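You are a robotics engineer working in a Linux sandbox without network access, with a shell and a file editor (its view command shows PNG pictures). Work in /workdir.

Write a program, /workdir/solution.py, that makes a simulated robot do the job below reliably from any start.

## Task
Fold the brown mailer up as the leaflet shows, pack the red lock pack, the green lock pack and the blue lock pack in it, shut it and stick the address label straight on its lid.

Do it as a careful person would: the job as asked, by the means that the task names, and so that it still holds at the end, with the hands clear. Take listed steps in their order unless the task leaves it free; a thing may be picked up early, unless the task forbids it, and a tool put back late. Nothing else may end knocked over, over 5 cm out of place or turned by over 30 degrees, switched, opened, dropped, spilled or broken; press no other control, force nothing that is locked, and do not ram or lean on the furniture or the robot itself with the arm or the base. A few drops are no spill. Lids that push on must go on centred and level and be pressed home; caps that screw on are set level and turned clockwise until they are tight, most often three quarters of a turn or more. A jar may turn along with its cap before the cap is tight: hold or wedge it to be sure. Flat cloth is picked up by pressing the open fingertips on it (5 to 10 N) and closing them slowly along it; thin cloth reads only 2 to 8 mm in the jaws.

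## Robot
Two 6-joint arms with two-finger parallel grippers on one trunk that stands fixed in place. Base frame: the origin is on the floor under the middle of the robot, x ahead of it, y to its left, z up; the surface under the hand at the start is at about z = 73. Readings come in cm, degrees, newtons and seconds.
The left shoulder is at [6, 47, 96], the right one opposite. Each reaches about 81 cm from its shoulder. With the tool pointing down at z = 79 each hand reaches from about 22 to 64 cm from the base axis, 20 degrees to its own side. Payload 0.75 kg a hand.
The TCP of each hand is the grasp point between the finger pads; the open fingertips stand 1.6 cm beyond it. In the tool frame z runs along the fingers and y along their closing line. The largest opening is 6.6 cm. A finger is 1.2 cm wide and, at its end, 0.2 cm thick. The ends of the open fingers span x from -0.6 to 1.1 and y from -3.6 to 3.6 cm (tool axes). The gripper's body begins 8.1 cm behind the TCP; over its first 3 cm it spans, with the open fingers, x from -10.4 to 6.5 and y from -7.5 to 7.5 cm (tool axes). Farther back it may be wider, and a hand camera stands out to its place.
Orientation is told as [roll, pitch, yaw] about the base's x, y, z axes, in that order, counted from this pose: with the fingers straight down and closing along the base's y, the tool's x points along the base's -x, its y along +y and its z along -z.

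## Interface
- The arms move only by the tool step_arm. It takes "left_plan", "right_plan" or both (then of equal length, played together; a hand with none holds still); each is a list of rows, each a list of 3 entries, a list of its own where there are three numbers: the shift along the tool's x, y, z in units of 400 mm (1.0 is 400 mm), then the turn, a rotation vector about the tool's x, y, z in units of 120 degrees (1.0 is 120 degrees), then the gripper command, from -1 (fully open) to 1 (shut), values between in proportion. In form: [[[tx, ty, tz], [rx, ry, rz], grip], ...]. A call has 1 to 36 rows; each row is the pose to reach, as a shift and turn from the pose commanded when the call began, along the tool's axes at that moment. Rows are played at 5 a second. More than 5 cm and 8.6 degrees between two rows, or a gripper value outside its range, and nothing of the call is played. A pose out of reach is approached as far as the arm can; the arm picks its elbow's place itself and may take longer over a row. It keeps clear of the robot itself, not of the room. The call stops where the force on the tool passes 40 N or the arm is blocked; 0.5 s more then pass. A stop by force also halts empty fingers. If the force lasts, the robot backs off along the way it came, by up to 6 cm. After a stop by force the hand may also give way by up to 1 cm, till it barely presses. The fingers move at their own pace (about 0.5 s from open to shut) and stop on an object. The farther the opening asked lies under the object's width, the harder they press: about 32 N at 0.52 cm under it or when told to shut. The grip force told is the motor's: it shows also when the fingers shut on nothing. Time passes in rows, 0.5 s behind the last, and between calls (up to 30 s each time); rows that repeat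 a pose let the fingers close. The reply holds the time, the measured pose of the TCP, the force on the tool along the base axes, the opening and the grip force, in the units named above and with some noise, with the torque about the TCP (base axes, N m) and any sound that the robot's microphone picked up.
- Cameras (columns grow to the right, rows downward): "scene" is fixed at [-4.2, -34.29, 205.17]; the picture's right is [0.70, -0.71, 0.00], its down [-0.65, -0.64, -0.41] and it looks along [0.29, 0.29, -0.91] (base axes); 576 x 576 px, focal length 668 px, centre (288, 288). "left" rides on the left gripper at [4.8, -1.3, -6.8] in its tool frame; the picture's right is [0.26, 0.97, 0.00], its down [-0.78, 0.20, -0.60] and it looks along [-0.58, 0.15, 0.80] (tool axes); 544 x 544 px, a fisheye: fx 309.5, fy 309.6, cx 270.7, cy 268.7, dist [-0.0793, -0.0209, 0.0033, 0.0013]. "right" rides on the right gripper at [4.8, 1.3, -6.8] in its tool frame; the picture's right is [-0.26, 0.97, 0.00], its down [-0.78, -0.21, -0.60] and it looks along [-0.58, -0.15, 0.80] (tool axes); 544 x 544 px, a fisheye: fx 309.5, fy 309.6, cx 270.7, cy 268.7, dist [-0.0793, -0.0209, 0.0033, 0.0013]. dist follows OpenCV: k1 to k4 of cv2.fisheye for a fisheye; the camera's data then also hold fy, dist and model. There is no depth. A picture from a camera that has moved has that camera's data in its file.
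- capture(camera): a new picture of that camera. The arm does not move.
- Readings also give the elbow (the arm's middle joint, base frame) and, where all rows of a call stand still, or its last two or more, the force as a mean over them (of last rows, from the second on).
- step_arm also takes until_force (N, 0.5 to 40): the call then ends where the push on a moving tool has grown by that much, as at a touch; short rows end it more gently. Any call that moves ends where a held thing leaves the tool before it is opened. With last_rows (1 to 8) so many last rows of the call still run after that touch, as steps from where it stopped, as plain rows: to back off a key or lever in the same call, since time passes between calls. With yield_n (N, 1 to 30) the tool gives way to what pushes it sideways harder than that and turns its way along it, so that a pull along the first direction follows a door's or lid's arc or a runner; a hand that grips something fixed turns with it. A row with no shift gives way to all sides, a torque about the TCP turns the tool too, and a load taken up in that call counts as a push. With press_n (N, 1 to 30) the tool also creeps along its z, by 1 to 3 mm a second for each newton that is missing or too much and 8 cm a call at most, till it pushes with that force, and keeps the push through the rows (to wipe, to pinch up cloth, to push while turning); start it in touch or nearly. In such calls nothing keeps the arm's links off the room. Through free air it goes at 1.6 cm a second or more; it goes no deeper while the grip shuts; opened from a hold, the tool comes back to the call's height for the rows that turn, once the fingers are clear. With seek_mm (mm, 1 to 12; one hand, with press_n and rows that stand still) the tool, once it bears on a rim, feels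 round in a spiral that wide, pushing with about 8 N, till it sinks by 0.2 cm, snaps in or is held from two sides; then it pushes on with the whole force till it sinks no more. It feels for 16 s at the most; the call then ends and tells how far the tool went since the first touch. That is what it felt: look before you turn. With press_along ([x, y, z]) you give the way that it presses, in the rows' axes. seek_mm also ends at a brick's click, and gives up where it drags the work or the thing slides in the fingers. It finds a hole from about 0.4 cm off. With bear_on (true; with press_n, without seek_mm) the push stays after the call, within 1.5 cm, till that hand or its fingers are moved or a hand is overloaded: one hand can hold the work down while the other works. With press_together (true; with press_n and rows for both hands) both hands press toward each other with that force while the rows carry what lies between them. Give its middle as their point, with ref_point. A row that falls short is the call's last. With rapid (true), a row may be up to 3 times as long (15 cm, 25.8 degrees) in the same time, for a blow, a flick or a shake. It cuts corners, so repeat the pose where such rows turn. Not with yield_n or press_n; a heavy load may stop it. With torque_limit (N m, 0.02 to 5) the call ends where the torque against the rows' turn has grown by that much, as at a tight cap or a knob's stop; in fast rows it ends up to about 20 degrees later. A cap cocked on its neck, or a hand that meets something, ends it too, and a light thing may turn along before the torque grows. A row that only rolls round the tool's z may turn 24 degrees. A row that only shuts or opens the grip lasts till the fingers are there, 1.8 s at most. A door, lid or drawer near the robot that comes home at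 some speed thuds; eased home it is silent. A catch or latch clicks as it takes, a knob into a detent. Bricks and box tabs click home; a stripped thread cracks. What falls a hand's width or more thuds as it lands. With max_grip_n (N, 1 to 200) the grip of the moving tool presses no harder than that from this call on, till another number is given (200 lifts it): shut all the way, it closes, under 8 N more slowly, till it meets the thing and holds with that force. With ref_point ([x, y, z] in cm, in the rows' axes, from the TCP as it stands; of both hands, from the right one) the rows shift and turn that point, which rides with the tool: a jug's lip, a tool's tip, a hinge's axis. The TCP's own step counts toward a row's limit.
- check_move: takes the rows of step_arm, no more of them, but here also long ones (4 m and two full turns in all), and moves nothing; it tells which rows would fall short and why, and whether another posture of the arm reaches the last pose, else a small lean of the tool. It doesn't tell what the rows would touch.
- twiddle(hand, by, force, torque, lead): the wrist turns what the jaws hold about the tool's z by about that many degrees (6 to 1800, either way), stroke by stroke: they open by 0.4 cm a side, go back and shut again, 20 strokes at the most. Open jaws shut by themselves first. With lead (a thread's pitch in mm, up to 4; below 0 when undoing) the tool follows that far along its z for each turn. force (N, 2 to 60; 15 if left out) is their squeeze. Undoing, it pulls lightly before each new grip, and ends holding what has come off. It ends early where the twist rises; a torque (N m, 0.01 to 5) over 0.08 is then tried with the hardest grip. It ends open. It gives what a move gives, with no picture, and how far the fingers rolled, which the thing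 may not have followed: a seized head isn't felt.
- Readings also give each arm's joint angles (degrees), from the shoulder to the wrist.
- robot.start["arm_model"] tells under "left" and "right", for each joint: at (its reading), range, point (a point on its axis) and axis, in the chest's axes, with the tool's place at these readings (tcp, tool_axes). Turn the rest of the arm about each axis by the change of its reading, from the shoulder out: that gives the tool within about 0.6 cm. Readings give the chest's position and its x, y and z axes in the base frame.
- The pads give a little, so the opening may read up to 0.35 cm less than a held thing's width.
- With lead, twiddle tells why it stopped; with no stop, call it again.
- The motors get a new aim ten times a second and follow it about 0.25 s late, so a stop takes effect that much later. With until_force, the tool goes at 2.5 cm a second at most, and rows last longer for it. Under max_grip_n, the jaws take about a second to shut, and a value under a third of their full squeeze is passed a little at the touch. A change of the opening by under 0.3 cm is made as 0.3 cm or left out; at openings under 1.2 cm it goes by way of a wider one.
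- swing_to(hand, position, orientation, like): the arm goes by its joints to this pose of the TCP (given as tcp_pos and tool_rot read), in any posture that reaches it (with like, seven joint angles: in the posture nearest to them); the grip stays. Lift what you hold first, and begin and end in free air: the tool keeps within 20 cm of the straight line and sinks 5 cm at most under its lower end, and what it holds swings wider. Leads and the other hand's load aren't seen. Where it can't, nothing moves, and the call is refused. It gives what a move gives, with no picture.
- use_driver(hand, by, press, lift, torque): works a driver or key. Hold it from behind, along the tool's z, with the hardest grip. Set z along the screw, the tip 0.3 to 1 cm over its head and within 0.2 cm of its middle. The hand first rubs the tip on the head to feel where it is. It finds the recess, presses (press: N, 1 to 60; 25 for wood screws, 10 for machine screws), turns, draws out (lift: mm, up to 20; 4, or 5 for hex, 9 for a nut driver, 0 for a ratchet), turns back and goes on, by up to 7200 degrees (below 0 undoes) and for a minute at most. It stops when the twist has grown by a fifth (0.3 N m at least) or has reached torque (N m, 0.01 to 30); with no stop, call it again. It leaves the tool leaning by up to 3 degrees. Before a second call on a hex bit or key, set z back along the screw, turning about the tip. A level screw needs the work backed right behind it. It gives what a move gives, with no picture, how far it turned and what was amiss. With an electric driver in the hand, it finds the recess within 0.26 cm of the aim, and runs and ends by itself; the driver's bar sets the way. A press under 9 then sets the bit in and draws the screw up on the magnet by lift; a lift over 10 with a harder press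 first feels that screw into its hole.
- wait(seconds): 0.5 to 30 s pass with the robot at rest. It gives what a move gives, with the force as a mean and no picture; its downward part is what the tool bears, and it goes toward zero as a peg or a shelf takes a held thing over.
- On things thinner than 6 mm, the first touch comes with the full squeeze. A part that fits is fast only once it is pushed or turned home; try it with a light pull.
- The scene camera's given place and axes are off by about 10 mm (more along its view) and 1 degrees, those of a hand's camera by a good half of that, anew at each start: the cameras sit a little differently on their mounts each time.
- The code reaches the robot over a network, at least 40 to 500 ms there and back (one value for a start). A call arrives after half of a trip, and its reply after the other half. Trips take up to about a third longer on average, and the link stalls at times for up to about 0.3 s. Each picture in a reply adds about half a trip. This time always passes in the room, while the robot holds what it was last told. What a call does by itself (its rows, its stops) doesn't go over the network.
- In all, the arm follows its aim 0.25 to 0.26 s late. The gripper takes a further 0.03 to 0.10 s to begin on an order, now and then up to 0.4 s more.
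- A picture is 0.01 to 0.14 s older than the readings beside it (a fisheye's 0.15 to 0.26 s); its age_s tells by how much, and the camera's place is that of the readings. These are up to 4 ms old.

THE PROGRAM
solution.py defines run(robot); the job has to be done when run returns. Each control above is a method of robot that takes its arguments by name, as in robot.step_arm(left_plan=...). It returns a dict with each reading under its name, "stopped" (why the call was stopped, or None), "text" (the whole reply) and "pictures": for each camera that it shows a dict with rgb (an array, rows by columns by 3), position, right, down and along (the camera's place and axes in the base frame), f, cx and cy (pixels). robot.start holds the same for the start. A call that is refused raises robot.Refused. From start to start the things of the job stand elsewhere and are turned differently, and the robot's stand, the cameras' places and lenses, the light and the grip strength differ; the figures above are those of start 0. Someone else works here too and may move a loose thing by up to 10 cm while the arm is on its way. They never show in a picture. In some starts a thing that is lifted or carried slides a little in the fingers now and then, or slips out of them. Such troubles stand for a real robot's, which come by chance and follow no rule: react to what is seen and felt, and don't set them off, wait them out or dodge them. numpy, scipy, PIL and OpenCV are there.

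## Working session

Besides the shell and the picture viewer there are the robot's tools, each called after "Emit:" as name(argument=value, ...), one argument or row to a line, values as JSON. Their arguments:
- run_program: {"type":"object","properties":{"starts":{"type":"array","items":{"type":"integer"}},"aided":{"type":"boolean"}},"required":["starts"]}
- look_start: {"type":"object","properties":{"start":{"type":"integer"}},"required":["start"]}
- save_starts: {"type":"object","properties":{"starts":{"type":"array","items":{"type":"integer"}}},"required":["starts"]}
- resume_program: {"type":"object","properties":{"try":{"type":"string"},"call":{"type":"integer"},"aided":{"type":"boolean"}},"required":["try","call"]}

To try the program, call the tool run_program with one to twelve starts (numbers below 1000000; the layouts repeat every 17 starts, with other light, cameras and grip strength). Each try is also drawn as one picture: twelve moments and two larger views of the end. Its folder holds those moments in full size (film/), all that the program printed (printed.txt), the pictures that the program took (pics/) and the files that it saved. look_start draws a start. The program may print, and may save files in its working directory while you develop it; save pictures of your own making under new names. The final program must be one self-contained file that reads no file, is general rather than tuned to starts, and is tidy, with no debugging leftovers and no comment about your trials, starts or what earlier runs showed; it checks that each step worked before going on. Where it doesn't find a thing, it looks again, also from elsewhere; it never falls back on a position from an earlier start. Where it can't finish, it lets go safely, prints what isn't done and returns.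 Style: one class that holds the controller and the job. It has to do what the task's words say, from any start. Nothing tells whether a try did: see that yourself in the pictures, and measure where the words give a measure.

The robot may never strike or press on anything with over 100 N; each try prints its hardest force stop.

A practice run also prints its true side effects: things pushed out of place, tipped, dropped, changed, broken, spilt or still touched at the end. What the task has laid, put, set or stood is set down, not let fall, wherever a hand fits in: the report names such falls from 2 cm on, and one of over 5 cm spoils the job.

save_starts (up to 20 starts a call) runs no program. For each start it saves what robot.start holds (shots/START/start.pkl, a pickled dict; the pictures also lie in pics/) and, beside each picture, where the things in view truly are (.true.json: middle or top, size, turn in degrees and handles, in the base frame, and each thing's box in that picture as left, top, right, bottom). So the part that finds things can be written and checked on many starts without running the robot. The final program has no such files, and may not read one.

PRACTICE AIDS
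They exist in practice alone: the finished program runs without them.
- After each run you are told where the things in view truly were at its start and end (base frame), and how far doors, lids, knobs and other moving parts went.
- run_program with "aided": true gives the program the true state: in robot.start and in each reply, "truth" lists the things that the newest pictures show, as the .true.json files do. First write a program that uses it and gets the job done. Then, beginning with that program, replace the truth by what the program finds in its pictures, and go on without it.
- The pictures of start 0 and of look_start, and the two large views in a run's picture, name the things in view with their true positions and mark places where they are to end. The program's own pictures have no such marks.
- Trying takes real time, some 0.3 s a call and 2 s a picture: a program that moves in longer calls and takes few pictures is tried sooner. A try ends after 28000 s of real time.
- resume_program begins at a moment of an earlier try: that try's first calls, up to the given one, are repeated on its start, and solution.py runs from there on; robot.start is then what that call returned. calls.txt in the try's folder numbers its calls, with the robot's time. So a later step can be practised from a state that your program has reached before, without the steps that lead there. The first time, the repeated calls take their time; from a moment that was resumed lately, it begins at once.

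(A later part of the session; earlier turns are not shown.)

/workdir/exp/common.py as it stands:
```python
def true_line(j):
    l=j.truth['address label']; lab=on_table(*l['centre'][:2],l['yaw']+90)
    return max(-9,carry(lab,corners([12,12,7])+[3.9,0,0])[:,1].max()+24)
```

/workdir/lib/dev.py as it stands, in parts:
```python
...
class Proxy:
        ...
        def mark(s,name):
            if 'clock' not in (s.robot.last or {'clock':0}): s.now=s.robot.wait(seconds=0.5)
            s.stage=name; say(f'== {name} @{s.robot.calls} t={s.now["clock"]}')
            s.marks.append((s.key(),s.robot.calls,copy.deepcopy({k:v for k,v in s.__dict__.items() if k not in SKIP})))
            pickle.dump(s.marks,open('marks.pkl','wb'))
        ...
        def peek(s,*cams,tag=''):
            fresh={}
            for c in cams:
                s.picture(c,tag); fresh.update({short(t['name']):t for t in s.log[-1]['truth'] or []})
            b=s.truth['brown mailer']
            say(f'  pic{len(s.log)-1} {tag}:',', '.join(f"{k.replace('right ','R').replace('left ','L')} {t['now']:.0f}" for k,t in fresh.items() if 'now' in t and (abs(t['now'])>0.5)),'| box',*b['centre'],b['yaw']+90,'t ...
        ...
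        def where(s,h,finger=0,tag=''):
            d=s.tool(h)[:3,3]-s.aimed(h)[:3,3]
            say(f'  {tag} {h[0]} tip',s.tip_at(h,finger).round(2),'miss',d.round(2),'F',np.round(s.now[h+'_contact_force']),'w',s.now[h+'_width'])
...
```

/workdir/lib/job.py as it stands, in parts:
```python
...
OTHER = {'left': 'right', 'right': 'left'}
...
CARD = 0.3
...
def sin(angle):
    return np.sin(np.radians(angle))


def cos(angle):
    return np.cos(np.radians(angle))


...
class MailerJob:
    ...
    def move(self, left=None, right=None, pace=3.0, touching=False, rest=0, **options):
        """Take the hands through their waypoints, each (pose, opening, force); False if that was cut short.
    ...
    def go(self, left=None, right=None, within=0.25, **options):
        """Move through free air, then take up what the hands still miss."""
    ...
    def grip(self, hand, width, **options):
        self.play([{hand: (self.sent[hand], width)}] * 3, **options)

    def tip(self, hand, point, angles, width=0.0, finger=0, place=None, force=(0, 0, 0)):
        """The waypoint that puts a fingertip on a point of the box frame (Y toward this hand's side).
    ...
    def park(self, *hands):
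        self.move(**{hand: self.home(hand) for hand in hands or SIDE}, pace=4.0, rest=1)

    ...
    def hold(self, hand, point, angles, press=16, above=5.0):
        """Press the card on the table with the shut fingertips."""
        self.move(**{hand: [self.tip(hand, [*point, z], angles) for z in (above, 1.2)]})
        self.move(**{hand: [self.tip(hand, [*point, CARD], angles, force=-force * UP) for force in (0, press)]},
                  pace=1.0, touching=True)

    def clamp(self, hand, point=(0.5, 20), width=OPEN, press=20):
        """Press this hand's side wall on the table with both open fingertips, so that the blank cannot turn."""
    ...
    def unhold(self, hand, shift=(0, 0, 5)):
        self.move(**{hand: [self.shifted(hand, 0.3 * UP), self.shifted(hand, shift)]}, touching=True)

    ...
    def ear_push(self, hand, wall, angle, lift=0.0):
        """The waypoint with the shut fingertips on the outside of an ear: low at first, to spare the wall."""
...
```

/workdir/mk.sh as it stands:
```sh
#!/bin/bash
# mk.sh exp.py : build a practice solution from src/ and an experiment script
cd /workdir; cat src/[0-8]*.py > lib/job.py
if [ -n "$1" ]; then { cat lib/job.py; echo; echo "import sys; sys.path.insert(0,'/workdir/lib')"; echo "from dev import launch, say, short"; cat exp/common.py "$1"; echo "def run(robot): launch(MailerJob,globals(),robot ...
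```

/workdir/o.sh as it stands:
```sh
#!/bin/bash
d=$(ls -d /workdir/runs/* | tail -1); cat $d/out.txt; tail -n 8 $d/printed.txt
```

Emit:
resume_program(
  try="055_start4",
  call=187,
  aided=true,
)

```text
start 4: the program ran to its end; ended at 623 s after 72 calls; force stops 0; side effects: none; picture: runs/056_start4/film.png
truly, at the start (base frame, cm): brown mailer middle [28.7, -3.6, 73.1], turned -103.0 degrees; red lock pack middle [26.3, 26.7, 74.0], turned -96.0 degrees; brown mailer inside top [29.1, -3.6, 73.3], turned -103.0 degrees; green lock pack middle [37.5, 25.1, 74.0], turned 89.0 degrees; blue lock pack middle [45.9, 14.7, 74.0], turned -88.0 degrees; address label middle [49.5, -35.0, 80.5], turned -111.0 degrees; brown mailer left inner wall middle [33.1, 15.4, 73.1], turned to 0.0 degrees (shut 90.0, open 0.0); brown mailer left wall top middle [32.3, 12.0, 73.1], turned to 0.0 degrees (shut 90.0, open 0.0); brown mailer left back ear middle [40.0, 5.7, 73.1], turned to 0.0 degrees (shut 90.0, open 0.0); brown mailer left outer wall middle [31.5, 8.6, 73.1], turned to -0.0 degrees (shut 90.0, open 0.0); brown mailer right back ear middle [34.7, -16.9, 73.1], turned to 0.0 degrees (shut 90.0, open 0.0); brown mailer left lid wing middle [48.6, 2.6, 73.1], turned to 0.0 degrees (shut 90.0, open 0.0); brown mailer right outer wall middle [25.8, -15.7, 73.1], turned to -0.0 degrees (shut 90.0, open 0.0); brown mailer right wall top middle [25.0, -19.1, 73.1], turned to 0.0 degrees (shut 90.0, open 0.0); brown mailer back wall middle [37.5, -5.6, 73.1], turned to -0.0 degrees (shut 90.0, open 0.0); brown mailer right inner wall middle [24.3, -22.5, 73.1], turned to 0.0 degrees (shut 90.0, open 0.0)
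truly, at the end (base frame, cm): brown mailer middle [39.4, 2.7, 73.2], turned -88.0 degrees; red lock pack middle [55.7, 18.9, 76.0], turned 180.0 degrees; brown mailer inside top [39.8, 2.7, 73.3], turned -88.0 degrees; green lock pack middle [55.7, 19.8, 74.0], turned -179.0 degrees; blue lock pack middle [56.9, 27.0, 74.0], turned 0.0 degrees; address label middle [49.5, -35.0, 80.5], turned -111.0 degrees; brown mailer left lid wing middle [48.0, 13.4, 84.5], turned to 8.1 degrees (shut 90.0, open 0.0); brown mailer right lid wing middle [48.9, -7.6, 84.3], turned to 0.1 degrees (shut 90.0, open 0.0); brown mailer left back ear middle [42.6, 12.4, 76.2], turned to 75.0 degrees (shut 90.0, open 0.0); brown mailer left front ear middle [35.2, 12.3, 76.5], turned to 73.2 degrees (shut 90.0, open 0.0); brown mailer right inner wall middle [39.9, -16.6, 74.2], turned to 20.5 degrees (shut 90.0, open 0.0); brown mailer left inner wall middle [38.8, 21.9, 74.1], turned to 17.3 degrees (shut 90.0, open 0.0); brown mailer tuck flap middle [53.2, 3.1, 91.4], turned to 0.2 degrees (shut 90.0, open 0.0); brown mailer right front ear middle [34.9, -8.6, 76.4], turned to 36.4 degrees (shut 90.0, open 0.0); brown mailer lid middle [48.6, 2.9, 84.3], turned to -31.4 degrees (shut 90.0, open 0.0); brown mailer left wall top middle [38.9, 18.6, 73.2], turned to 1.2 degrees (shut 90.0, open 0.0)
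truly, parts that move: brown mailer left inner wall turns from 90 (shut) to 0 (open) degrees: 0 at the start, 0 to 42.2 on the way, 17.3 at the end; brown mailer left wall top turns from 90 (shut) to 0 (open) degrees: 0 at the start, -0.5 to 1.5 on the way, 1.2 at the end; brown mailer left back ear turns from 90 (shut) to 0 (open) degrees: 0 at the start, -76.8 to 135.8 on the way, 75 at the end; brown mailer left outer wall turns from 90 (shut) to 0 (open) degrees: -0 at the start, -0.1 to 0.2 on the way, -0.1 at the end; brown mailer right back ear turns from 90 (shut) to 0 (open) degrees: 0 at the start, -43 to 0.3 on the way, -42.9 at the end; brown mailer left lid wing turns from 90 (shut) to 0 (open) degrees: 0 at the start, 0 to 18.3 on the way, 8.1 at the end; brown mailer right outer wall turns from 90 (shut) to 0 (open) degrees: -0 at the start, -0.2 to 0.8 on the way, 0.1 at the end; brown mailer right wall top turns from 90 (shut) to 0 (open) degrees: 0 at the start, -1.4 to 2.5 on the way, -0.8 at the end
```

```bash
cd /workdir && ./o.sh; python3 lib/view.py - "range(len(L))" 5 320
```

```text
resumed 0.02 055_start4 back
   roll 44 True 5.58
  look1 [38.6  1.3] -0.9 err [0.3 0.3 0.1] good 674/790 Linner 18/17
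   roll 44 True 5.85
  look3 [38.7  2.3] 0.5 err [ 0.4  0.3 -0.5] good 612/764 Rinner 12/13
   roll 44 True 5.64
  look5 [38.9  2.9] 0.4 err [ 0.3  0.4 -0.6] good 646/842 Rinner 24/24
== caught @221 t=527.9
   clamp right [0.24 0.25] 0.1 [np.float64(0.24), np.float64(0.27)] [-5.5, -4.7, 23.3] [0.13, -0.03, -0.13]
  pic7 : Lfront ear 132, Rtop 1, Rinner 24, Rfront ear -20, front 82, Rback ear -43, Lback ear -43, Linner 17, back 90 | box 38.6 2.5 73.2 1.0 tilt 0
  pic9 : Lback ear 136, Rtop 1, Rinner 24, Rfront ear -20, Lfront ear 73, back 90, Rback ear -43, Lwing 8, Linner 17 | box 38.5 2.5 73.1 1.0 tilt 0
  look11 [38.8  2.8] 0.5 err [ 0.3  0.3 -0.5] good 787/874 Lfront ear 73/73 Lback ear 74/75 front 82/None back 90/None lid -31/-31 Linner 18/17 Rinner 26/24
== left ears @240 t=575.5
   clamp left [0.06 0.13] 0.7 [np.float64(0.08), np.float64(0.18)] [-8.5, 6.8, 23.7] [-0.11, -0.7, 0.19]
  pic13 : Ltop 1, Rfront ear 68, Linner 17, Rtop -1, Lfront ear 73, Rinner 20, Lback ear 75, Rback ear -43, front 91 | box 39.8 3.5 73.2 2.0 tilt 0
  pic15 : Ltop 2, Linner 17, Rfront ear 67, Lfront ear 73, Rback ear -43, Lback ear 75, Rtop -1, back 89, Rinner 20 | box 39.7 3.4 73.1 1.0 tilt 0
  look17 [39.6  2.9] 1.5 err [ 0.2  0.2 -0.5] good 764/881 Rfront ear 87/36 Rback ear -44/None front 81/None back 88/None lid -31/-31 Linner 20/17 Rinner 22/20
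== right ears @259 t=622.6
end @259 t=622.6
```

View /workdir/tmp/a.png

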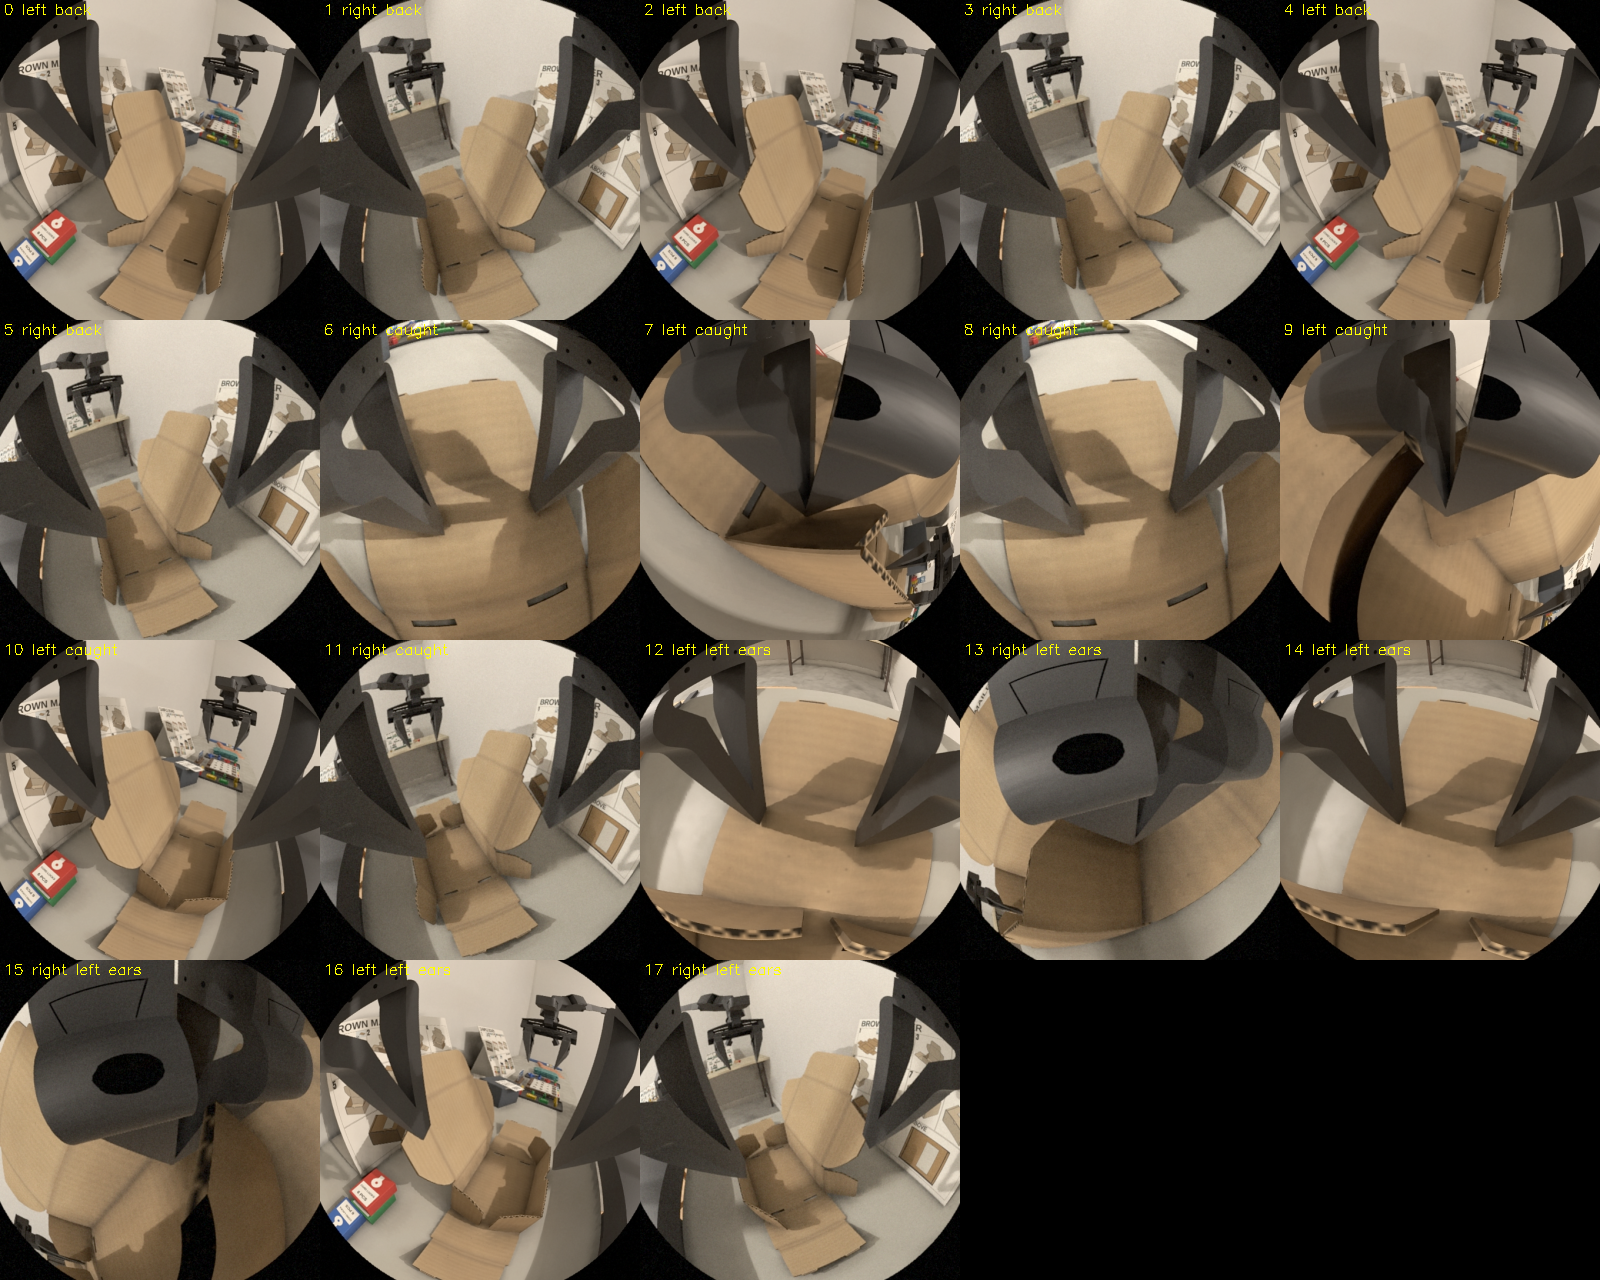

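```bash
cd /workdir && cat > exp/e28.py <<'E'
def script(j):
    h='right'
    j.clamp(OTHER[h],(-1.2,14.0),4.8)
    for wall in ('front','back'):
        name = f'{h} {wall} ear'
        start = j.fold[name] - 25
        j.move(**{h: [j.ear_push(h, wall, start, lift) for lift in (5, 0)]}); j.where(h,0,round(start)); j.peek(h)
        for a in (-30,-10,10,30,50,70,100,130,145):
            j.move(**{h: j.ear_push(h, wall, a)},pace=1.2,touching=True); j.where(h,0,a); j.peek(h)
        j.move(**{h: [j.ear_push(h, wall, angle, lift) for angle, lift in ((100, 0), (70, 0.5), (60, 6))]},touching=True)
E
./mk.sh exp/e28.py
```

```text
(no output)
```

Emit:
resume_program(
  try="056_start4",
  call=240,
  aided=true,
)

```text
start 4: the program ran to its end; ended at 628 s after 46 calls; force stops 0; side effects: order box left side is still touched; picture: runs/057_start4/film.png
truly, at the start (base frame, cm): brown mailer middle [28.7, -3.6, 73.1], turned -103.0 degrees; red lock pack middle [26.3, 26.7, 74.0], turned -96.0 degrees; brown mailer inside top [29.1, -3.6, 73.3], turned -103.0 degrees; green lock pack middle [37.5, 25.1, 74.0], turned 89.0 degrees; blue lock pack middle [45.9, 14.7, 74.0], turned -88.0 degrees; address label middle [49.5, -35.0, 80.5], turned -111.0 degrees; brown mailer left inner wall middle [33.1, 15.4, 73.1], turned to 0.0 degrees (shut 90.0, open 0.0); brown mailer left wall top middle [32.3, 12.0, 73.1], turned to 0.0 degrees (shut 90.0, open 0.0); brown mailer left back ear middle [40.0, 5.7, 73.1], turned to 0.0 degrees (shut 90.0, open 0.0); brown mailer left outer wall middle [31.5, 8.6, 73.1], turned to -0.0 degrees (shut 90.0, open 0.0); brown mailer right back ear middle [34.7, -16.9, 73.1], turned to 0.0 degrees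 (shut 90.0, open 0.0); brown mailer left lid wing middle [48.6, 2.6, 73.1], turned to 0.0 degrees (shut 90.0, open 0.0); brown mailer right outer wall middle [25.8, -15.7, 73.1], turned to -0.0 degrees (shut 90.0, open 0.0); brown mailer right wall top middle [25.0, -19.1, 73.1], turned to 0.0 degrees (shut 90.0, open 0.0); brown mailer back wall middle [37.5, -5.6, 73.1], turned to -0.0 degrees (shut 90.0, open 0.0); brown mailer right inner wall middle [24.3, -22.5, 73.1], turned to 0.0 degrees (shut 90.0, open 0.0)
truly, at the end (base frame, cm): brown mailer middle [39.5, 3.2, 73.2], turned -89.0 degrees; red lock pack middle [55.7, 18.9, 76.0], turned 180.0 degrees; brown mailer inside top [39.9, 3.2, 73.3], turned -89.0 degrees; green lock pack middle [55.7, 19.8, 74.0], turned -179.0 degrees; blue lock pack middle [56.9, 27.0, 74.0], turned 0.0 degrees; address label middle [49.5, -35.0, 80.5], turned -111.0 degrees; brown mailer left wall top middle [39.3, 19.2, 73.1], turned to 1.5 degrees (shut 90.0, open 0.0); brown mailer left outer wall middle [39.3, 15.7, 73.1], turned to -0.1 degrees (shut 90.0, open 0.0); brown mailer left inner wall middle [39.2, 22.5, 74.1], turned to 17.3 degrees (shut 90.0, open 0.0); brown mailer left front ear middle [35.2, 12.9, 76.7], turned to 73.2 degrees (shut 90.0, open 0.0); brown mailer left back ear middle [42.8, 12.9, 76.2], turned to 75.0 degrees (shut 90.0, open 0.0); brown mailer right inner wall middle [39.8, -16.1, 74.1], turned to 18.3 degrees (shut 90.0, open 0.0); brown mailer right wall top middle [39.7, -12.8, 73.2], turned to -1.5 degrees (shut 90.0, open 0.0); brown mailer right outer wall middle [39.7, -9.3, 73.2], turned to 0.1 degrees (shut 90.0, open 0.0); brown mailer right front ear middle [35.4, -6.8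, 76.6], turned to 69.4 degrees (shut 90.0, open 0.0); brown mailer right back ear middle [47.4, -7.6, 76.1], turned to -43.0 degrees (shut 90.0, open 0.0)
truly, parts that move: brown mailer left inner wall turns from 90 (shut) to 0 (open) degrees: 0 at the start, 0 to 42.2 on the way, 17.3 at the end; brown mailer left wall top turns from 90 (shut) to 0 (open) degrees: 0 at the start, -0.5 to 1.5 on the way, 1.5 at the end; brown mailer left back ear turns from 90 (shut) to 0 (open) degrees: 0 at the start, -42.7 to 135.8 on the way, 75 at the end; brown mailer left outer wall turns from 90 (shut) to 0 (open) degrees: -0 at the start, -0.1 to 0.2 on the way, -0.1 at the end; brown mailer right back ear turns from 90 (shut) to 0 (open) degrees: 0 at the start, -46.1 to 0 on the way, -43 at the end; brown mailer left lid wing turns from 90 (shut) to 0 (open) degrees: 0 at the start, 0 to 8.1 on the way, 8.1 at the end; brown mailer right outer wall turns from 90 (shut) to 0 (open) degrees: -0 at the start, -0.1 to 0.2 on the way, 0.1 at the end; brown mailer right wall top turns from 90 (shut) to 0 (open) degrees: 0 at the start, -1.5 to 2.5 on the way, -1.5 at the end
```

```bash
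cd /workdir && ./o.sh; python3 lib/view.py - "range(len(L))" 5 320
```

```text
resumed 0.03 056_start4 left ears
   clamp left [0.08 0.12] 0.4 [np.float64(0.06), np.float64(0.14)] [-8.7, 6.9, 23.9] [-0.05, -0.6, 0.2]
  -45 r tip [-9.71 12.08  1.11] miss [-0.    0.09 -0.04] F [-3. -5.  5.] w 0.0
  pic0 : Ltop 1, Rfront ear -20, Linner 17, Lfront ear 73, Lback ear 75, Rtop 1, Rinner 24, front 82 | box 38.6 2.4 73.1 0.0 tilt 0
  -30 r tip [-8.82 12.74  1.04] miss [-0.08 -0.06 -0.19] F [ 5.  6. -8.] w 0.0
  pic1 : Ltop 1, Rfront ear -16, Linner 17, Lfront ear 73, Lback ear 75, Rtop 1, Rinner 24, front 82 | box 38.6 2.4 73.1 0.0 tilt 0
  -10 r tip [-7.5  13.4   1.39] miss [-0.17 -0.04 -0.06] F [ 4.  6. -8.] w 0.0
  pic2 : Ltop 1, Rfront ear -8, Linner 17, Lfront ear 73, Lback ear 75, Rtop 1, Rinner 24, front 83 | box 38.6 2.4 73.1 0.0 tilt 0
  10 r tip [-5.61 13.53  1.54] miss [-0.14 -0.01 -0.07] F [-4. -4.  4.] w 0.0
  pic3 : Ltop 1, Rfront ear 8, Linner 17, Lfront ear 73, Rtop 1, Lback ear 75, Rinner 24, Rback ear -43 | box 38.6 2.4 73.2 0.0 tilt 0
  30 r tip [-4.18 12.93  1.65] miss [-0.27  0.12 -0.05] F [-6. -5.  4.] w 0.0
  pic4 : Ltop 1, Rfront ear 27, Linner 17, Rtop 1, Lfront ear 73, Rinner 24, Lback ear 75, Rback ear -43 | box 38.6 2.4 73.2 0.0 tilt 0
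  50 r tip [-2.79 12.16  1.86] miss [-0.07 -0.06 -0.15] F [-6. -5.  5.] w 0.0
  pic5 : Ltop 1, Rfront ear 48, Linner 17, Rtop 1, Lfront ear 73, Rinner 24, Lback ear 75, Rback ear -43 | box 38.6 2.4 73.2 1.0 tilt 0
  70 r tip [-1.94 10.99  2.24] miss [ 0.02 -0.14 -0.12] F [-6. -5.  5.] w 0.0
  pic6 : Ltop 1, Rfront ear 66, Linner 17, Rtop 1, Lfront ear 73, Lback ear 75, Rinner 24, Rback ear -43 | box 38.7 2.4 73.1 1.0 tilt 0
  100 r tip [-0.87 10.39  1.86] miss [ 0.82 -1.61 -0.51] F [-10. -20.  11.] w 0.0
  pic7 : Ltop 1, Rfront ear 72, Linner 17, Rtop -1, Lfront ear 73, Lback ear 75, Rinner 22, Rback ear -43 | box 39.1 2.7 73.1 1.0 tilt 0
  130 r tip [ 0.19 10.27  1.31] miss [ 2.61 -3.36 -0.85] F [ -8. -27.  13.] w 0.0
  pic8 : Ltop 1, Rfront ear 70, Linner 17, Rtop -1, Lfront ear 73, Rinner 18, Lback ear 75, Rback ear -43 | box 39.6 3.2 73.2 1.0 tilt 0
  145 r tip [ 0.29 10.17  1.2 ] miss [ 3.37 -4.02 -1.01] F [ -6. -29.  12.] w 0.0
  pic9 : Ltop 1, Rfront ear 70, Linner 17, Rtop -2, Lfront ear 73, Rinner 18, Lback ear 75, Rback ear -43 | box 39.6 3.3 73.2 1.0 tilt 0
  -69 r tip [11.28 12.08  1.4 ] miss [ 0.09  0.08 -0.23] F [-8. -6.  5.] w 0.0
  pic10 : Ltop 2, Rback ear -46, Linner 17, Lfront ear 73, Lback ear 75, Rtop -2, Rinner 18 | box 39.5 3.3 73.2 1.0 tilt 0
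  -30 r tip [ 8.41 12.55  1.39] miss [-0.13  0.12 -0.25] F [10.  6. -9.] w 0.0
  pic11 : Ltop 2, Rback ear -43, Linner 17, Lfront ear 73, Lback ear 75, Rtop -2, Rinner 18 | box 39.5 3.2 73.2 1.0 tilt 0
  -10 r tip [ 7.04 13.29  1.51] miss [-0.09  0.06 -0.13] F [-10.  -5.   4.] w 0.0
  pic12 : Ltop 2, Linner 17, Rback ear -43, Lfront ear 73, Rtop -2, Lback ear 75, Rinner 18 | box 39.5 3.2 73.2 1.0 tilt 0
  10 r tip [ 5.38 13.52  1.57] miss [-0.04 -0.02 -0.05] F [-10.  -4.   4.] w 0.0
  pic13 : Ltop 2, Linner 17, Rtop -2, Rback ear -43, Lfront ear 73, Rinner 18, Lback ear 75, Rfront ear 74 | box 39.5 3.2 73.2 1.0 tilt 0
  30 r tip [ 3.58 12.85  1.53] miss [-0.32  0.18 -0.19] F [10.  5. -8.] w 0.0
  pic14 : Ltop 2, Rtop -2, Linner 17, Rinner 18, Lfront ear 73, Rback ear -43, Lback ear 75, Rfront ear 74 | box 39.5 3.2 73.2 1.0 tilt 0
  50 r tip [ 2.44 12.02  1.84] miss [-0.27  0.08 -0.17] F [ 8.  6. -8.] w 0.0
  pic15 : Ltop 2, Rtop -2, Linner 17, Rinner 18, Lfront ear 73, Rfront ear 74, Rback ear -43, Lback ear 75 | box 39.5 3.2 73.2 1.0 tilt 0
  70 r tip [ 1.63 10.9   2.28] miss [-0.31 -0.05 -0.07] F [ 6.  5. -9.] w 0.0
  pic16 : Ltop 2, Rtop -2, Linner 17, Rfront ear 74, Lfront ear 73, Rinner 18, Lback ear 75, Rback ear -43 | box 39.5 3.2 73.2 1.0 tilt 0
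  100 r tip [1.64 8.92 2.42] miss [-0.05 -0.17  0.03] F [-6. -6.  5.] w 0.0
  pic17 : Ltop 2, Rfront ear 75, Linner 17, Rtop -2, Lfront ear 73, Lback ear 75, Rback ear -43, Rinner 18 | box 39.5 3.2 73.2 1.0 tilt 0
  130 r tip [2.47 7.17 2.19] miss [-0.   -0.32 -0.01] F [-5. -5.  6.] w 0.0
  pic18 : Ltop 2, Linner 17, Rfront ear 89, Lfront ear 73, Rback ear -43, Lback ear 75, Rtop -2, Rinner 18 | box 39.5 3.2 73.2 1.0 tilt 0
  145 r tip [3.16 6.38 2.15] miss [ 0.02 -0.3  -0.1 ] F [-5. -7.  4.] w 0.0
  pic19 : Ltop 2, Linner 17, Rfront ear 82, Lfront ear 73, Rback ear -43, Lback ear 75, Rtop -2, back 88 | box 39.5 3.2 73.2 1.0 tilt 0
end @286 t=627.9
```

View /workdir/tmp/a.png

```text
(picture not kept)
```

```bash
cd /workdir && cat > exp/e29.py <<'E'
def script(j):
    h='left'; o='right'
    def C(y,z,lean,w,f=1): return j.tip(h,[-0.3,y,z],[lean,-3,180-0.4*max(0,lean)*(y>12)],w,f)
    if j.stage=='left ears':
        j.hold(o,(-1,4),(18,-6,-90),15,above=10); j.where(o)
        rest=j.fold[h+' inner']
        def arc(angle, reach, drop): return C(16.3+reach*cos(angle),CARD/2+reach*sin(angle)-drop,14,5)
        drop=min(1.3,6.25*sin(rest)-0.6)
        j.go(**{h:[arc(rest,7.4,d) for d in (-4,drop+1.15*sin(rest))]})
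        j.move(**{h:[arc(a,5.5,drop-0.3*sin(a)) for a in np.arange(rest,60,6)]},pace=0.8,touching=True); j.where(h,1); j.peek(h)
        j.move(**{h:[C(*a) for a in [(16.4,2.0,14,4.5)]+[(9.33+7.2*cos(a),0.15+7.2*sin(a),14,w) for a,w in ((26,5),(40,6),(55,6.6),(70,6.6),(85,6.6),(100,6.6),(113,6.6))]]},pace=1,touching=True); j.where(h,1); j.peek(h,o)
        j.mark('over')
    for a in [(6.5,6.8,14,0,1),(6.2,7.4,0,0,-1),(6.2,7.5,0,6.6,-1),(5.6,5.8,0,6.2,-1),(5.4,5.2,0,4.3,-1),(5.9,3.9,0,3.8,-1),(6.9,2.8,0,2.8,-1),(8.4,2.3,0,1,-1)]:
        j.move(**{h:C(*a)},pace=1,touching=True,rest=2); j.where(h,a[-1],a); j.peek(h)
    j.grip(h,0.3); j.where(h,-1); j.peek(h,o,'scene',tag='shut'); j.mark('pinched')
E
./mk.sh exp/e29.py
```

```text
(no output)
```

Emit:
resume_program(
  try="056_start4",
  call=240,
  aided=true,
)

```text
start 4: the program ran to its end; ended at 621 s after 31 calls; force stops 0; side effects: order box is still touched; order box left side is still touched; order box left inner is still touched; picture: runs/058_start4/film.png
truly, at the start (base frame, cm): brown mailer middle [28.7, -3.6, 73.1], turned -103.0 degrees; red lock pack middle [26.3, 26.7, 74.0], turned -96.0 degrees; brown mailer inside top [29.1, -3.6, 73.3], turned -103.0 degrees; green lock pack middle [37.5, 25.1, 74.0], turned 89.0 degrees; blue lock pack middle [45.9, 14.7, 74.0], turned -88.0 degrees; address label middle [49.5, -35.0, 80.5], turned -111.0 degrees; brown mailer left inner wall middle [33.1, 15.4, 73.1], turned to 0.0 degrees (shut 90.0, open 0.0); brown mailer left wall top middle [32.3, 12.0, 73.1], turned to 0.0 degrees (shut 90.0, open 0.0); brown mailer left back ear middle [40.0, 5.7, 73.1], turned to 0.0 degrees (shut 90.0, open 0.0); brown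 mailer left outer wall middle [31.5, 8.6, 73.1], turned to -0.0 degrees (shut 90.0, open 0.0); brown mailer right back ear middle [34.7, -16.9, 73.1], turned to 0.0 degrees (shut 90.0, open 0.0); brown mailer left lid wing middle [48.6, 2.6, 73.1], turned to 0.0 degrees (shut 90.0, open 0.0); brown mailer right outer wall middle [25.8, -15.7, 73.1], turned to -0.0 degrees (shut 90.0, open 0.0); brown mailer right wall top middle [25.0, -19.1, 73.1], turned to 0.0 degrees (shut 90.0, open 0.0); brown mailer back wall middle [37.5, -5.6, 73.1], turned to -0.0 degrees (shut 90.0, open 0.0); brown mailer right inner wall middle [24.3, -22.5, 73.1], turned to 0.0 degrees (shut 90.0, open 0.0)
truly, at the end (base frame, cm): brown mailer middle [38.6, 2.5, 73.1], turned -90.0 degrees; brown mailer inside top [39.0, 2.5, 73.3], turned -90.0 degrees; address label middle [49.5, -35.0, 80.5], turned -111.0 degrees; brown mailer left inner wall middle [38.5, 11.2, 76.7], turned to 120.9 degrees (shut 90.0, open 0.0); brown mailer left outer wall middle [38.5, 11.8, 76.3], turned to 90.4 degrees (shut 90.0, open 0.0); brown mailer left wall top middle [38.5, 11.5, 79.6], turned to 58.6 degrees (shut 90.0, open 0.0); brown mailer left front ear middle [34.8, 11.5, 76.5], turned to 90.0 degrees (shut 90.0, open 0.0); brown mailer left back ear middle [42.2, 11.5, 76.5], turned to 89.9 degrees (shut 90.0, open 0.0); brown mailer front wall middle [32.2, 2.5, 76.2], turned to 81.7 degrees (shut 90.0, open 0.0); brown mailer right outer wall middle [38.6, -10.0, 73.2], turned to 0.4 degrees (shut 90.0, open 0.0); brown mailer right front ear middle [31.4, -9.0, 76.0], turned to -19.7 degrees (shut 90.0, open 0.0); brown mailer back wall middle [44.9, 2.5, 76.3], turned to 82.7 degrees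 (shut 90.0, open 0.0); brown mailer right back ear middle [46.7, -8.4, 75.9], turned to -42.5 degrees (shut 90.0, open 0.0); brown mailer right wall top middle [38.7, -13.5, 73.2], turned to 0.9 degrees (shut 90.0, open 0.0); brown mailer left lid wing middle [48.6, 13.1, 84.1], turned to 8.1 degrees (shut 90.0, open 0.0); brown mailer right inner wall middle [38.7, -16.6, 74.5], turned to 23.9 degrees (shut 90.0, open 0.0)
truly, parts that move: brown mailer left inner wall turns from 90 (shut) to 0 (open) degrees: 0 at the start, 0 to 131.8 on the way, 120.9 at the end; brown mailer left wall top turns from 90 (shut) to 0 (open) degrees: 0 at the start, -3.5 to 58.6 on the way, 58.6 at the end; brown mailer left back ear turns from 90 (shut) to 0 (open) degrees: 0 at the start, 0 to 104.8 on the way, 89.9 at the end; brown mailer left outer wall turns from 90 (shut) to 0 (open) degrees: -0 at the start, -0 to 92.1 on the way, 90.4 at the end; brown mailer right back ear turns from 90 (shut) to 0 (open) degrees: 0 at the start, -42.6 to 0 on the way, -42.5 at the end; brown mailer left lid wing turns from 90 (shut) to 0 (open) degrees: 0 at the start, 0 to 8.1 on the way, 8.1 at the end; brown mailer right outer wall turns from 90 (shut) to 0 (open) degrees: -0 at the start, -0 to 0.4 on the way, 0.4 at the end; brown mailer right wall top turns from 90 (shut) to 0 (open) degrees: 0 at the start, 0 to 1 on the way, 0.9 at the end
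```

```bash
cd /workdir && ./o.sh; python3 lib/view.py - "range(len(L))" 5 320
```

```text
resumed 0.03 056_start4 left ears
   r tip [-1.19  3.94  0.27] miss [-0.18  0.06 -0.03] F [ 1.  2. 18.] w 0.0
   l tip [ 0.01 19.86  3.68] miss [0.31 0.4  0.1 ] F [-1.  4. -6.] w 4.93
  pic0 : Linner 36, Ltop 9, front 82, Louter 3, back 90, Rfront ear -20, Lfront ear 73, Lback ear 75, Rback ear -43, Rtop 1, Lwing 8, Rinner 24 | box 38.6 2.5 73.1 1.0 tilt 0
   l tip [0.28 6.57 7.18] miss [0.56 0.17 0.37] F [-5. 10.  5.] w 6.36
  pic2 : Linner 72, Ltop 13, front 78, Louter 90, Lfront ear 90, Lback ear 90, Rfront ear -20, back 82, Rback ear -43, lid -31, Rtop 1, Lwing 8 | box 38.6 2.4 73.1 0.0 tilt 0
== over @250 t=600.0
  (6.5, 6.8, 14, 0, 1) l tip [0.05 6.57 7.21] miss [0.33 0.08 0.4 ] F [ 7. -7. -2.] w 0.0
  pic3 : Linner 86, Ltop 10, Louter 78, Lfront ear 86, front 78, Lback ear 87, Rfront ear -20, back 82, Lwing 8, Rback ear -43, Rtop 1, lid -31 | box 38.6 2.4 73.1 0.0 tilt 0
  (6.2, 7.4, 0, 0, -1) l tip [0.07 6.24 7.4 ] miss [ 0.36  0.05 -0.01] F [-5.  8.  3.] w 0.0
  pic4 : Linner 84, Ltop 10, Louter 80, front 78, Lfront ear 87, Lback ear 87, Rfront ear -20, back 82, Rback ear -43, Lwing 8, Rtop 1, lid -31 | box 38.6 2.4 73.1 0.0 tilt 0
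  (6.2, 7.5, 0, 6.6, -1) l tip [-0.04  6.25  7.59] miss [0.23 0.06 0.08] F [  8. -10.  -1.] w 6.6
  pic5 : Ltop 8, Linner 84, Louter 77, Lfront ear 86, front 78, Lback ear 87, Rfront ear -20, back 82, Lwing 8, Rback ear -43, Rtop 1, Rinner 24 | box 38.6 2.4 73.1 0.0 tilt 0
  (5.6, 5.8, 0, 6.2, -1) l tip [-0.04  5.56  5.73] miss [ 0.25 -0.05 -0.06] F [-4.  6.  4.] w 6.19
  pic6 : Ltop 10, Linner 103, Louter 83, Lfront ear 88, Lback ear 88, front 78, Rfront ear -20, back 82, Rback ear -43, Lwing 8, Rtop 1, Rinner 24 | box 38.6 2.4 73.1 0.0 tilt 0
  (5.4, 5.2, 0, 4.3, -1) l tip [-0.18  5.08  5.32] miss [ 0.12 -0.28  0.11] F [-6.  8.  5.] w 4.35
  pic7 : Ltop 9, Linner 105, Louter 89, Lfront ear 103, Lback ear 89, front 79, Rfront ear -20, back 82, Rback ear -43, Rtop 1, Lwing 8, lid -31 | box 38.6 2.4 73.1 0.0 tilt 0
  (5.9, 3.9, 0, 3.8, -1) l tip [-0.16  4.94  4.97] miss [ 0.14 -0.86  1.01] F [ 3. -6. 14.] w 3.91
  pic8 : Linner 110, Ltop 7, Louter 92, Lfront ear 106, Lback ear 105, front 81, Rfront ear -20, back 82, Rback ear -43, Rtop 1, Lwing 8, lid -31 | box 38.6 2.4 73.1 0.0 tilt 0
  (6.9, 2.8, 0, 2.8, -1) l tip [-0.11  5.42  4.86] miss [ 0.16 -1.11  1.99] F [-4.  1. 26.] w 3.43
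  pic9 : Linner 132, Ltop 18, Louter 90, Lfront ear 90, Lback ear 90, front 81, Rfront ear -20, back 82, Rback ear -43, Rtop 1, Lwing 8, Rinner 24 | box 38.6 2.4 73.1 0.0 tilt 0
  (8.4, 2.3, 0, 1, -1) l tip [-0.21  7.68  2.88] miss [ 0.07 -0.52  0.57] F [ 4. -7.  3.] w 1.36
  pic10 : Linner 125, Louter 90, Ltop 46, Lfront ear 90, Lback ear 90, front 81, Rfront ear -20, back 83, Rback ear -43, Rtop 1, Lwing 8, Rinner 24 | box 38.6 2.5 73.1 0.0 tilt 0
   l tip [-0.24  8.21  2.76] miss [ 0.06 -0.27  0.46] F [ 2. -4.  3.] w 0.82
  pic13 shut: Linner 121, Louter 90, Ltop 58, Lfront ear 90, Lback ear 90, front 82, Rfront ear -20, back 83, Rback ear -42, Rtop 1, Lwing 8, Rinner 24 | box 38.6 2.5 73.1 0.0 tilt 0
== pinched @271 t=621.0
end @271 t=621.0
```

View /workdir/tmp/a.png

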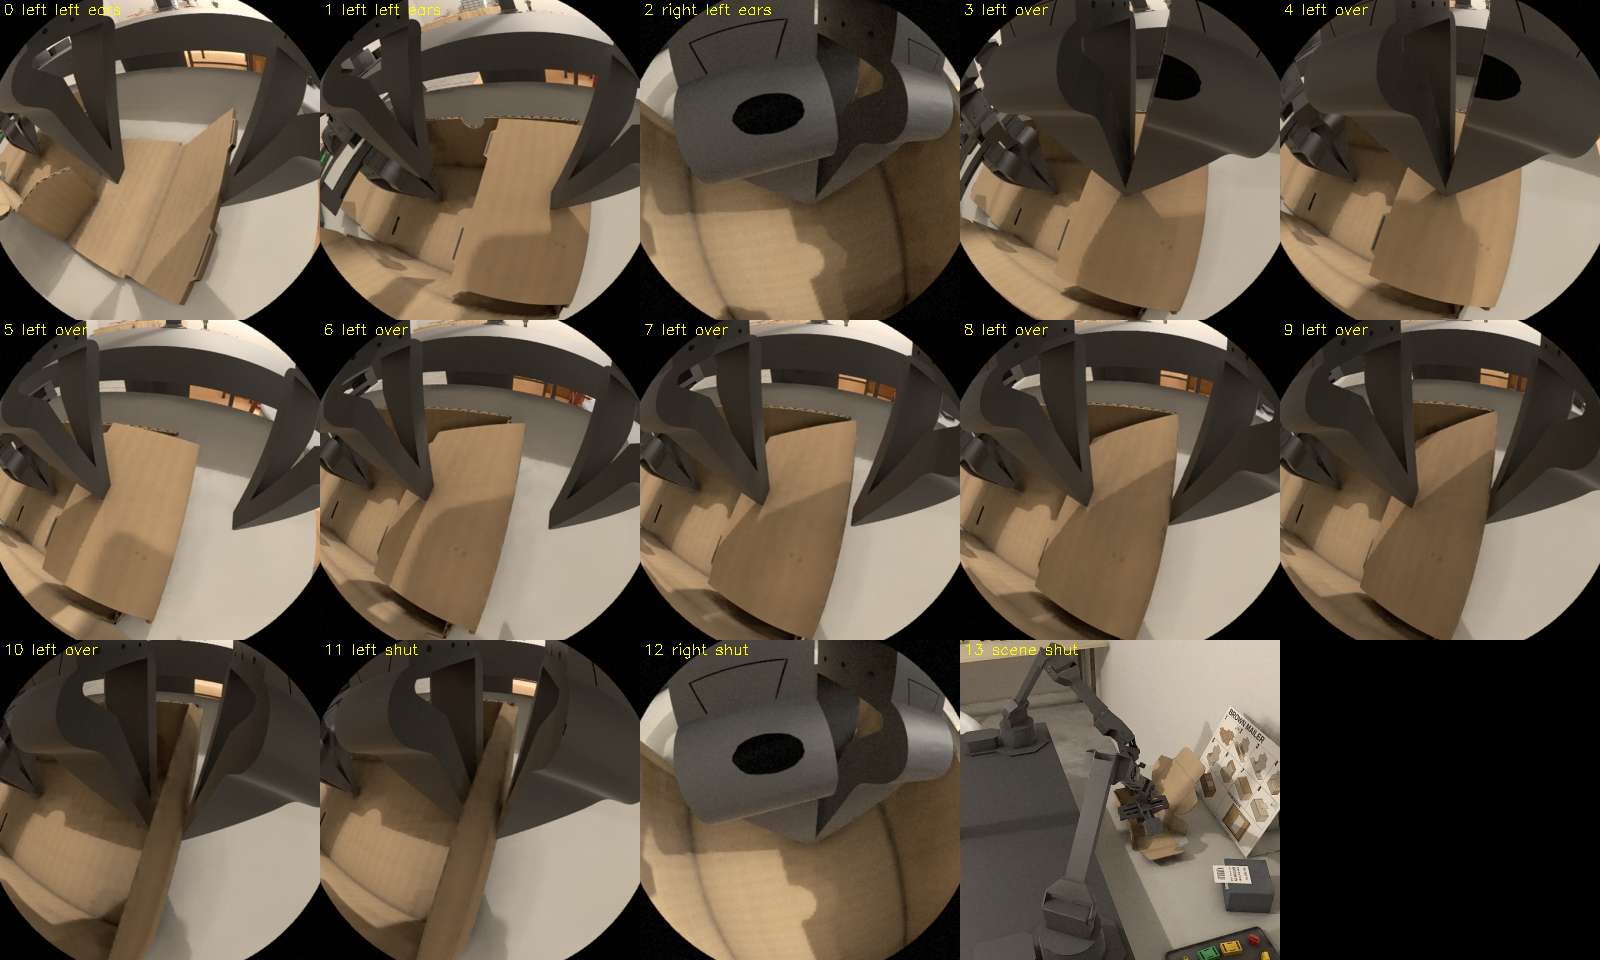

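```bash
cd /workdir && cat > exp/e30.py <<'E'
def script(j):
    h='left'; o='right'
    def C(y,z,lean,w,f=1,F=(0,0,0)): return j.tip(h,[-0.3,y,z],[lean,-3,180],w,f,force=F)
    j.unhold(o,(0,-8,10)); j.park(o); j.peek(o)
    for w in (0.7,):
        j.move(**{h:C(8.45,2.8,0,w,-1)},pace=1,touching=True,rest=2); j.where(h,-1); say(j.now['left_grasp_force']); j.peek(o)
        for F in (15,25,32):
            j.move(**{h:C(8.45,2.5,0,w,-1,(0,0,-F))},pace=1,touching=True,rest=2); j.where(h,-1,F); j.peek(o)
    j.move(**{h:C(8.45,2.8,0,w,-1)},pace=1,touching=True,rest=2)
    for lean in (-10,-20,-30):
        w=0.9*cos(lean)-3.6*sin(lean)
        j.move(**{h:C(8.5,3.0,lean,w,-1)},pace=1,touching=True,rest=2); j.where(h,-1,lean); j.peek(o)
        j.move(**{h:C(8.5,2.6,lean,w,-1,(0,5,-25))},pace=1,touching=True,rest=2); j.where(h,-1,lean); j.peek(o)
    j.peek(h)
E
./mk.sh exp/e30.py
```

```text
(no output)
```

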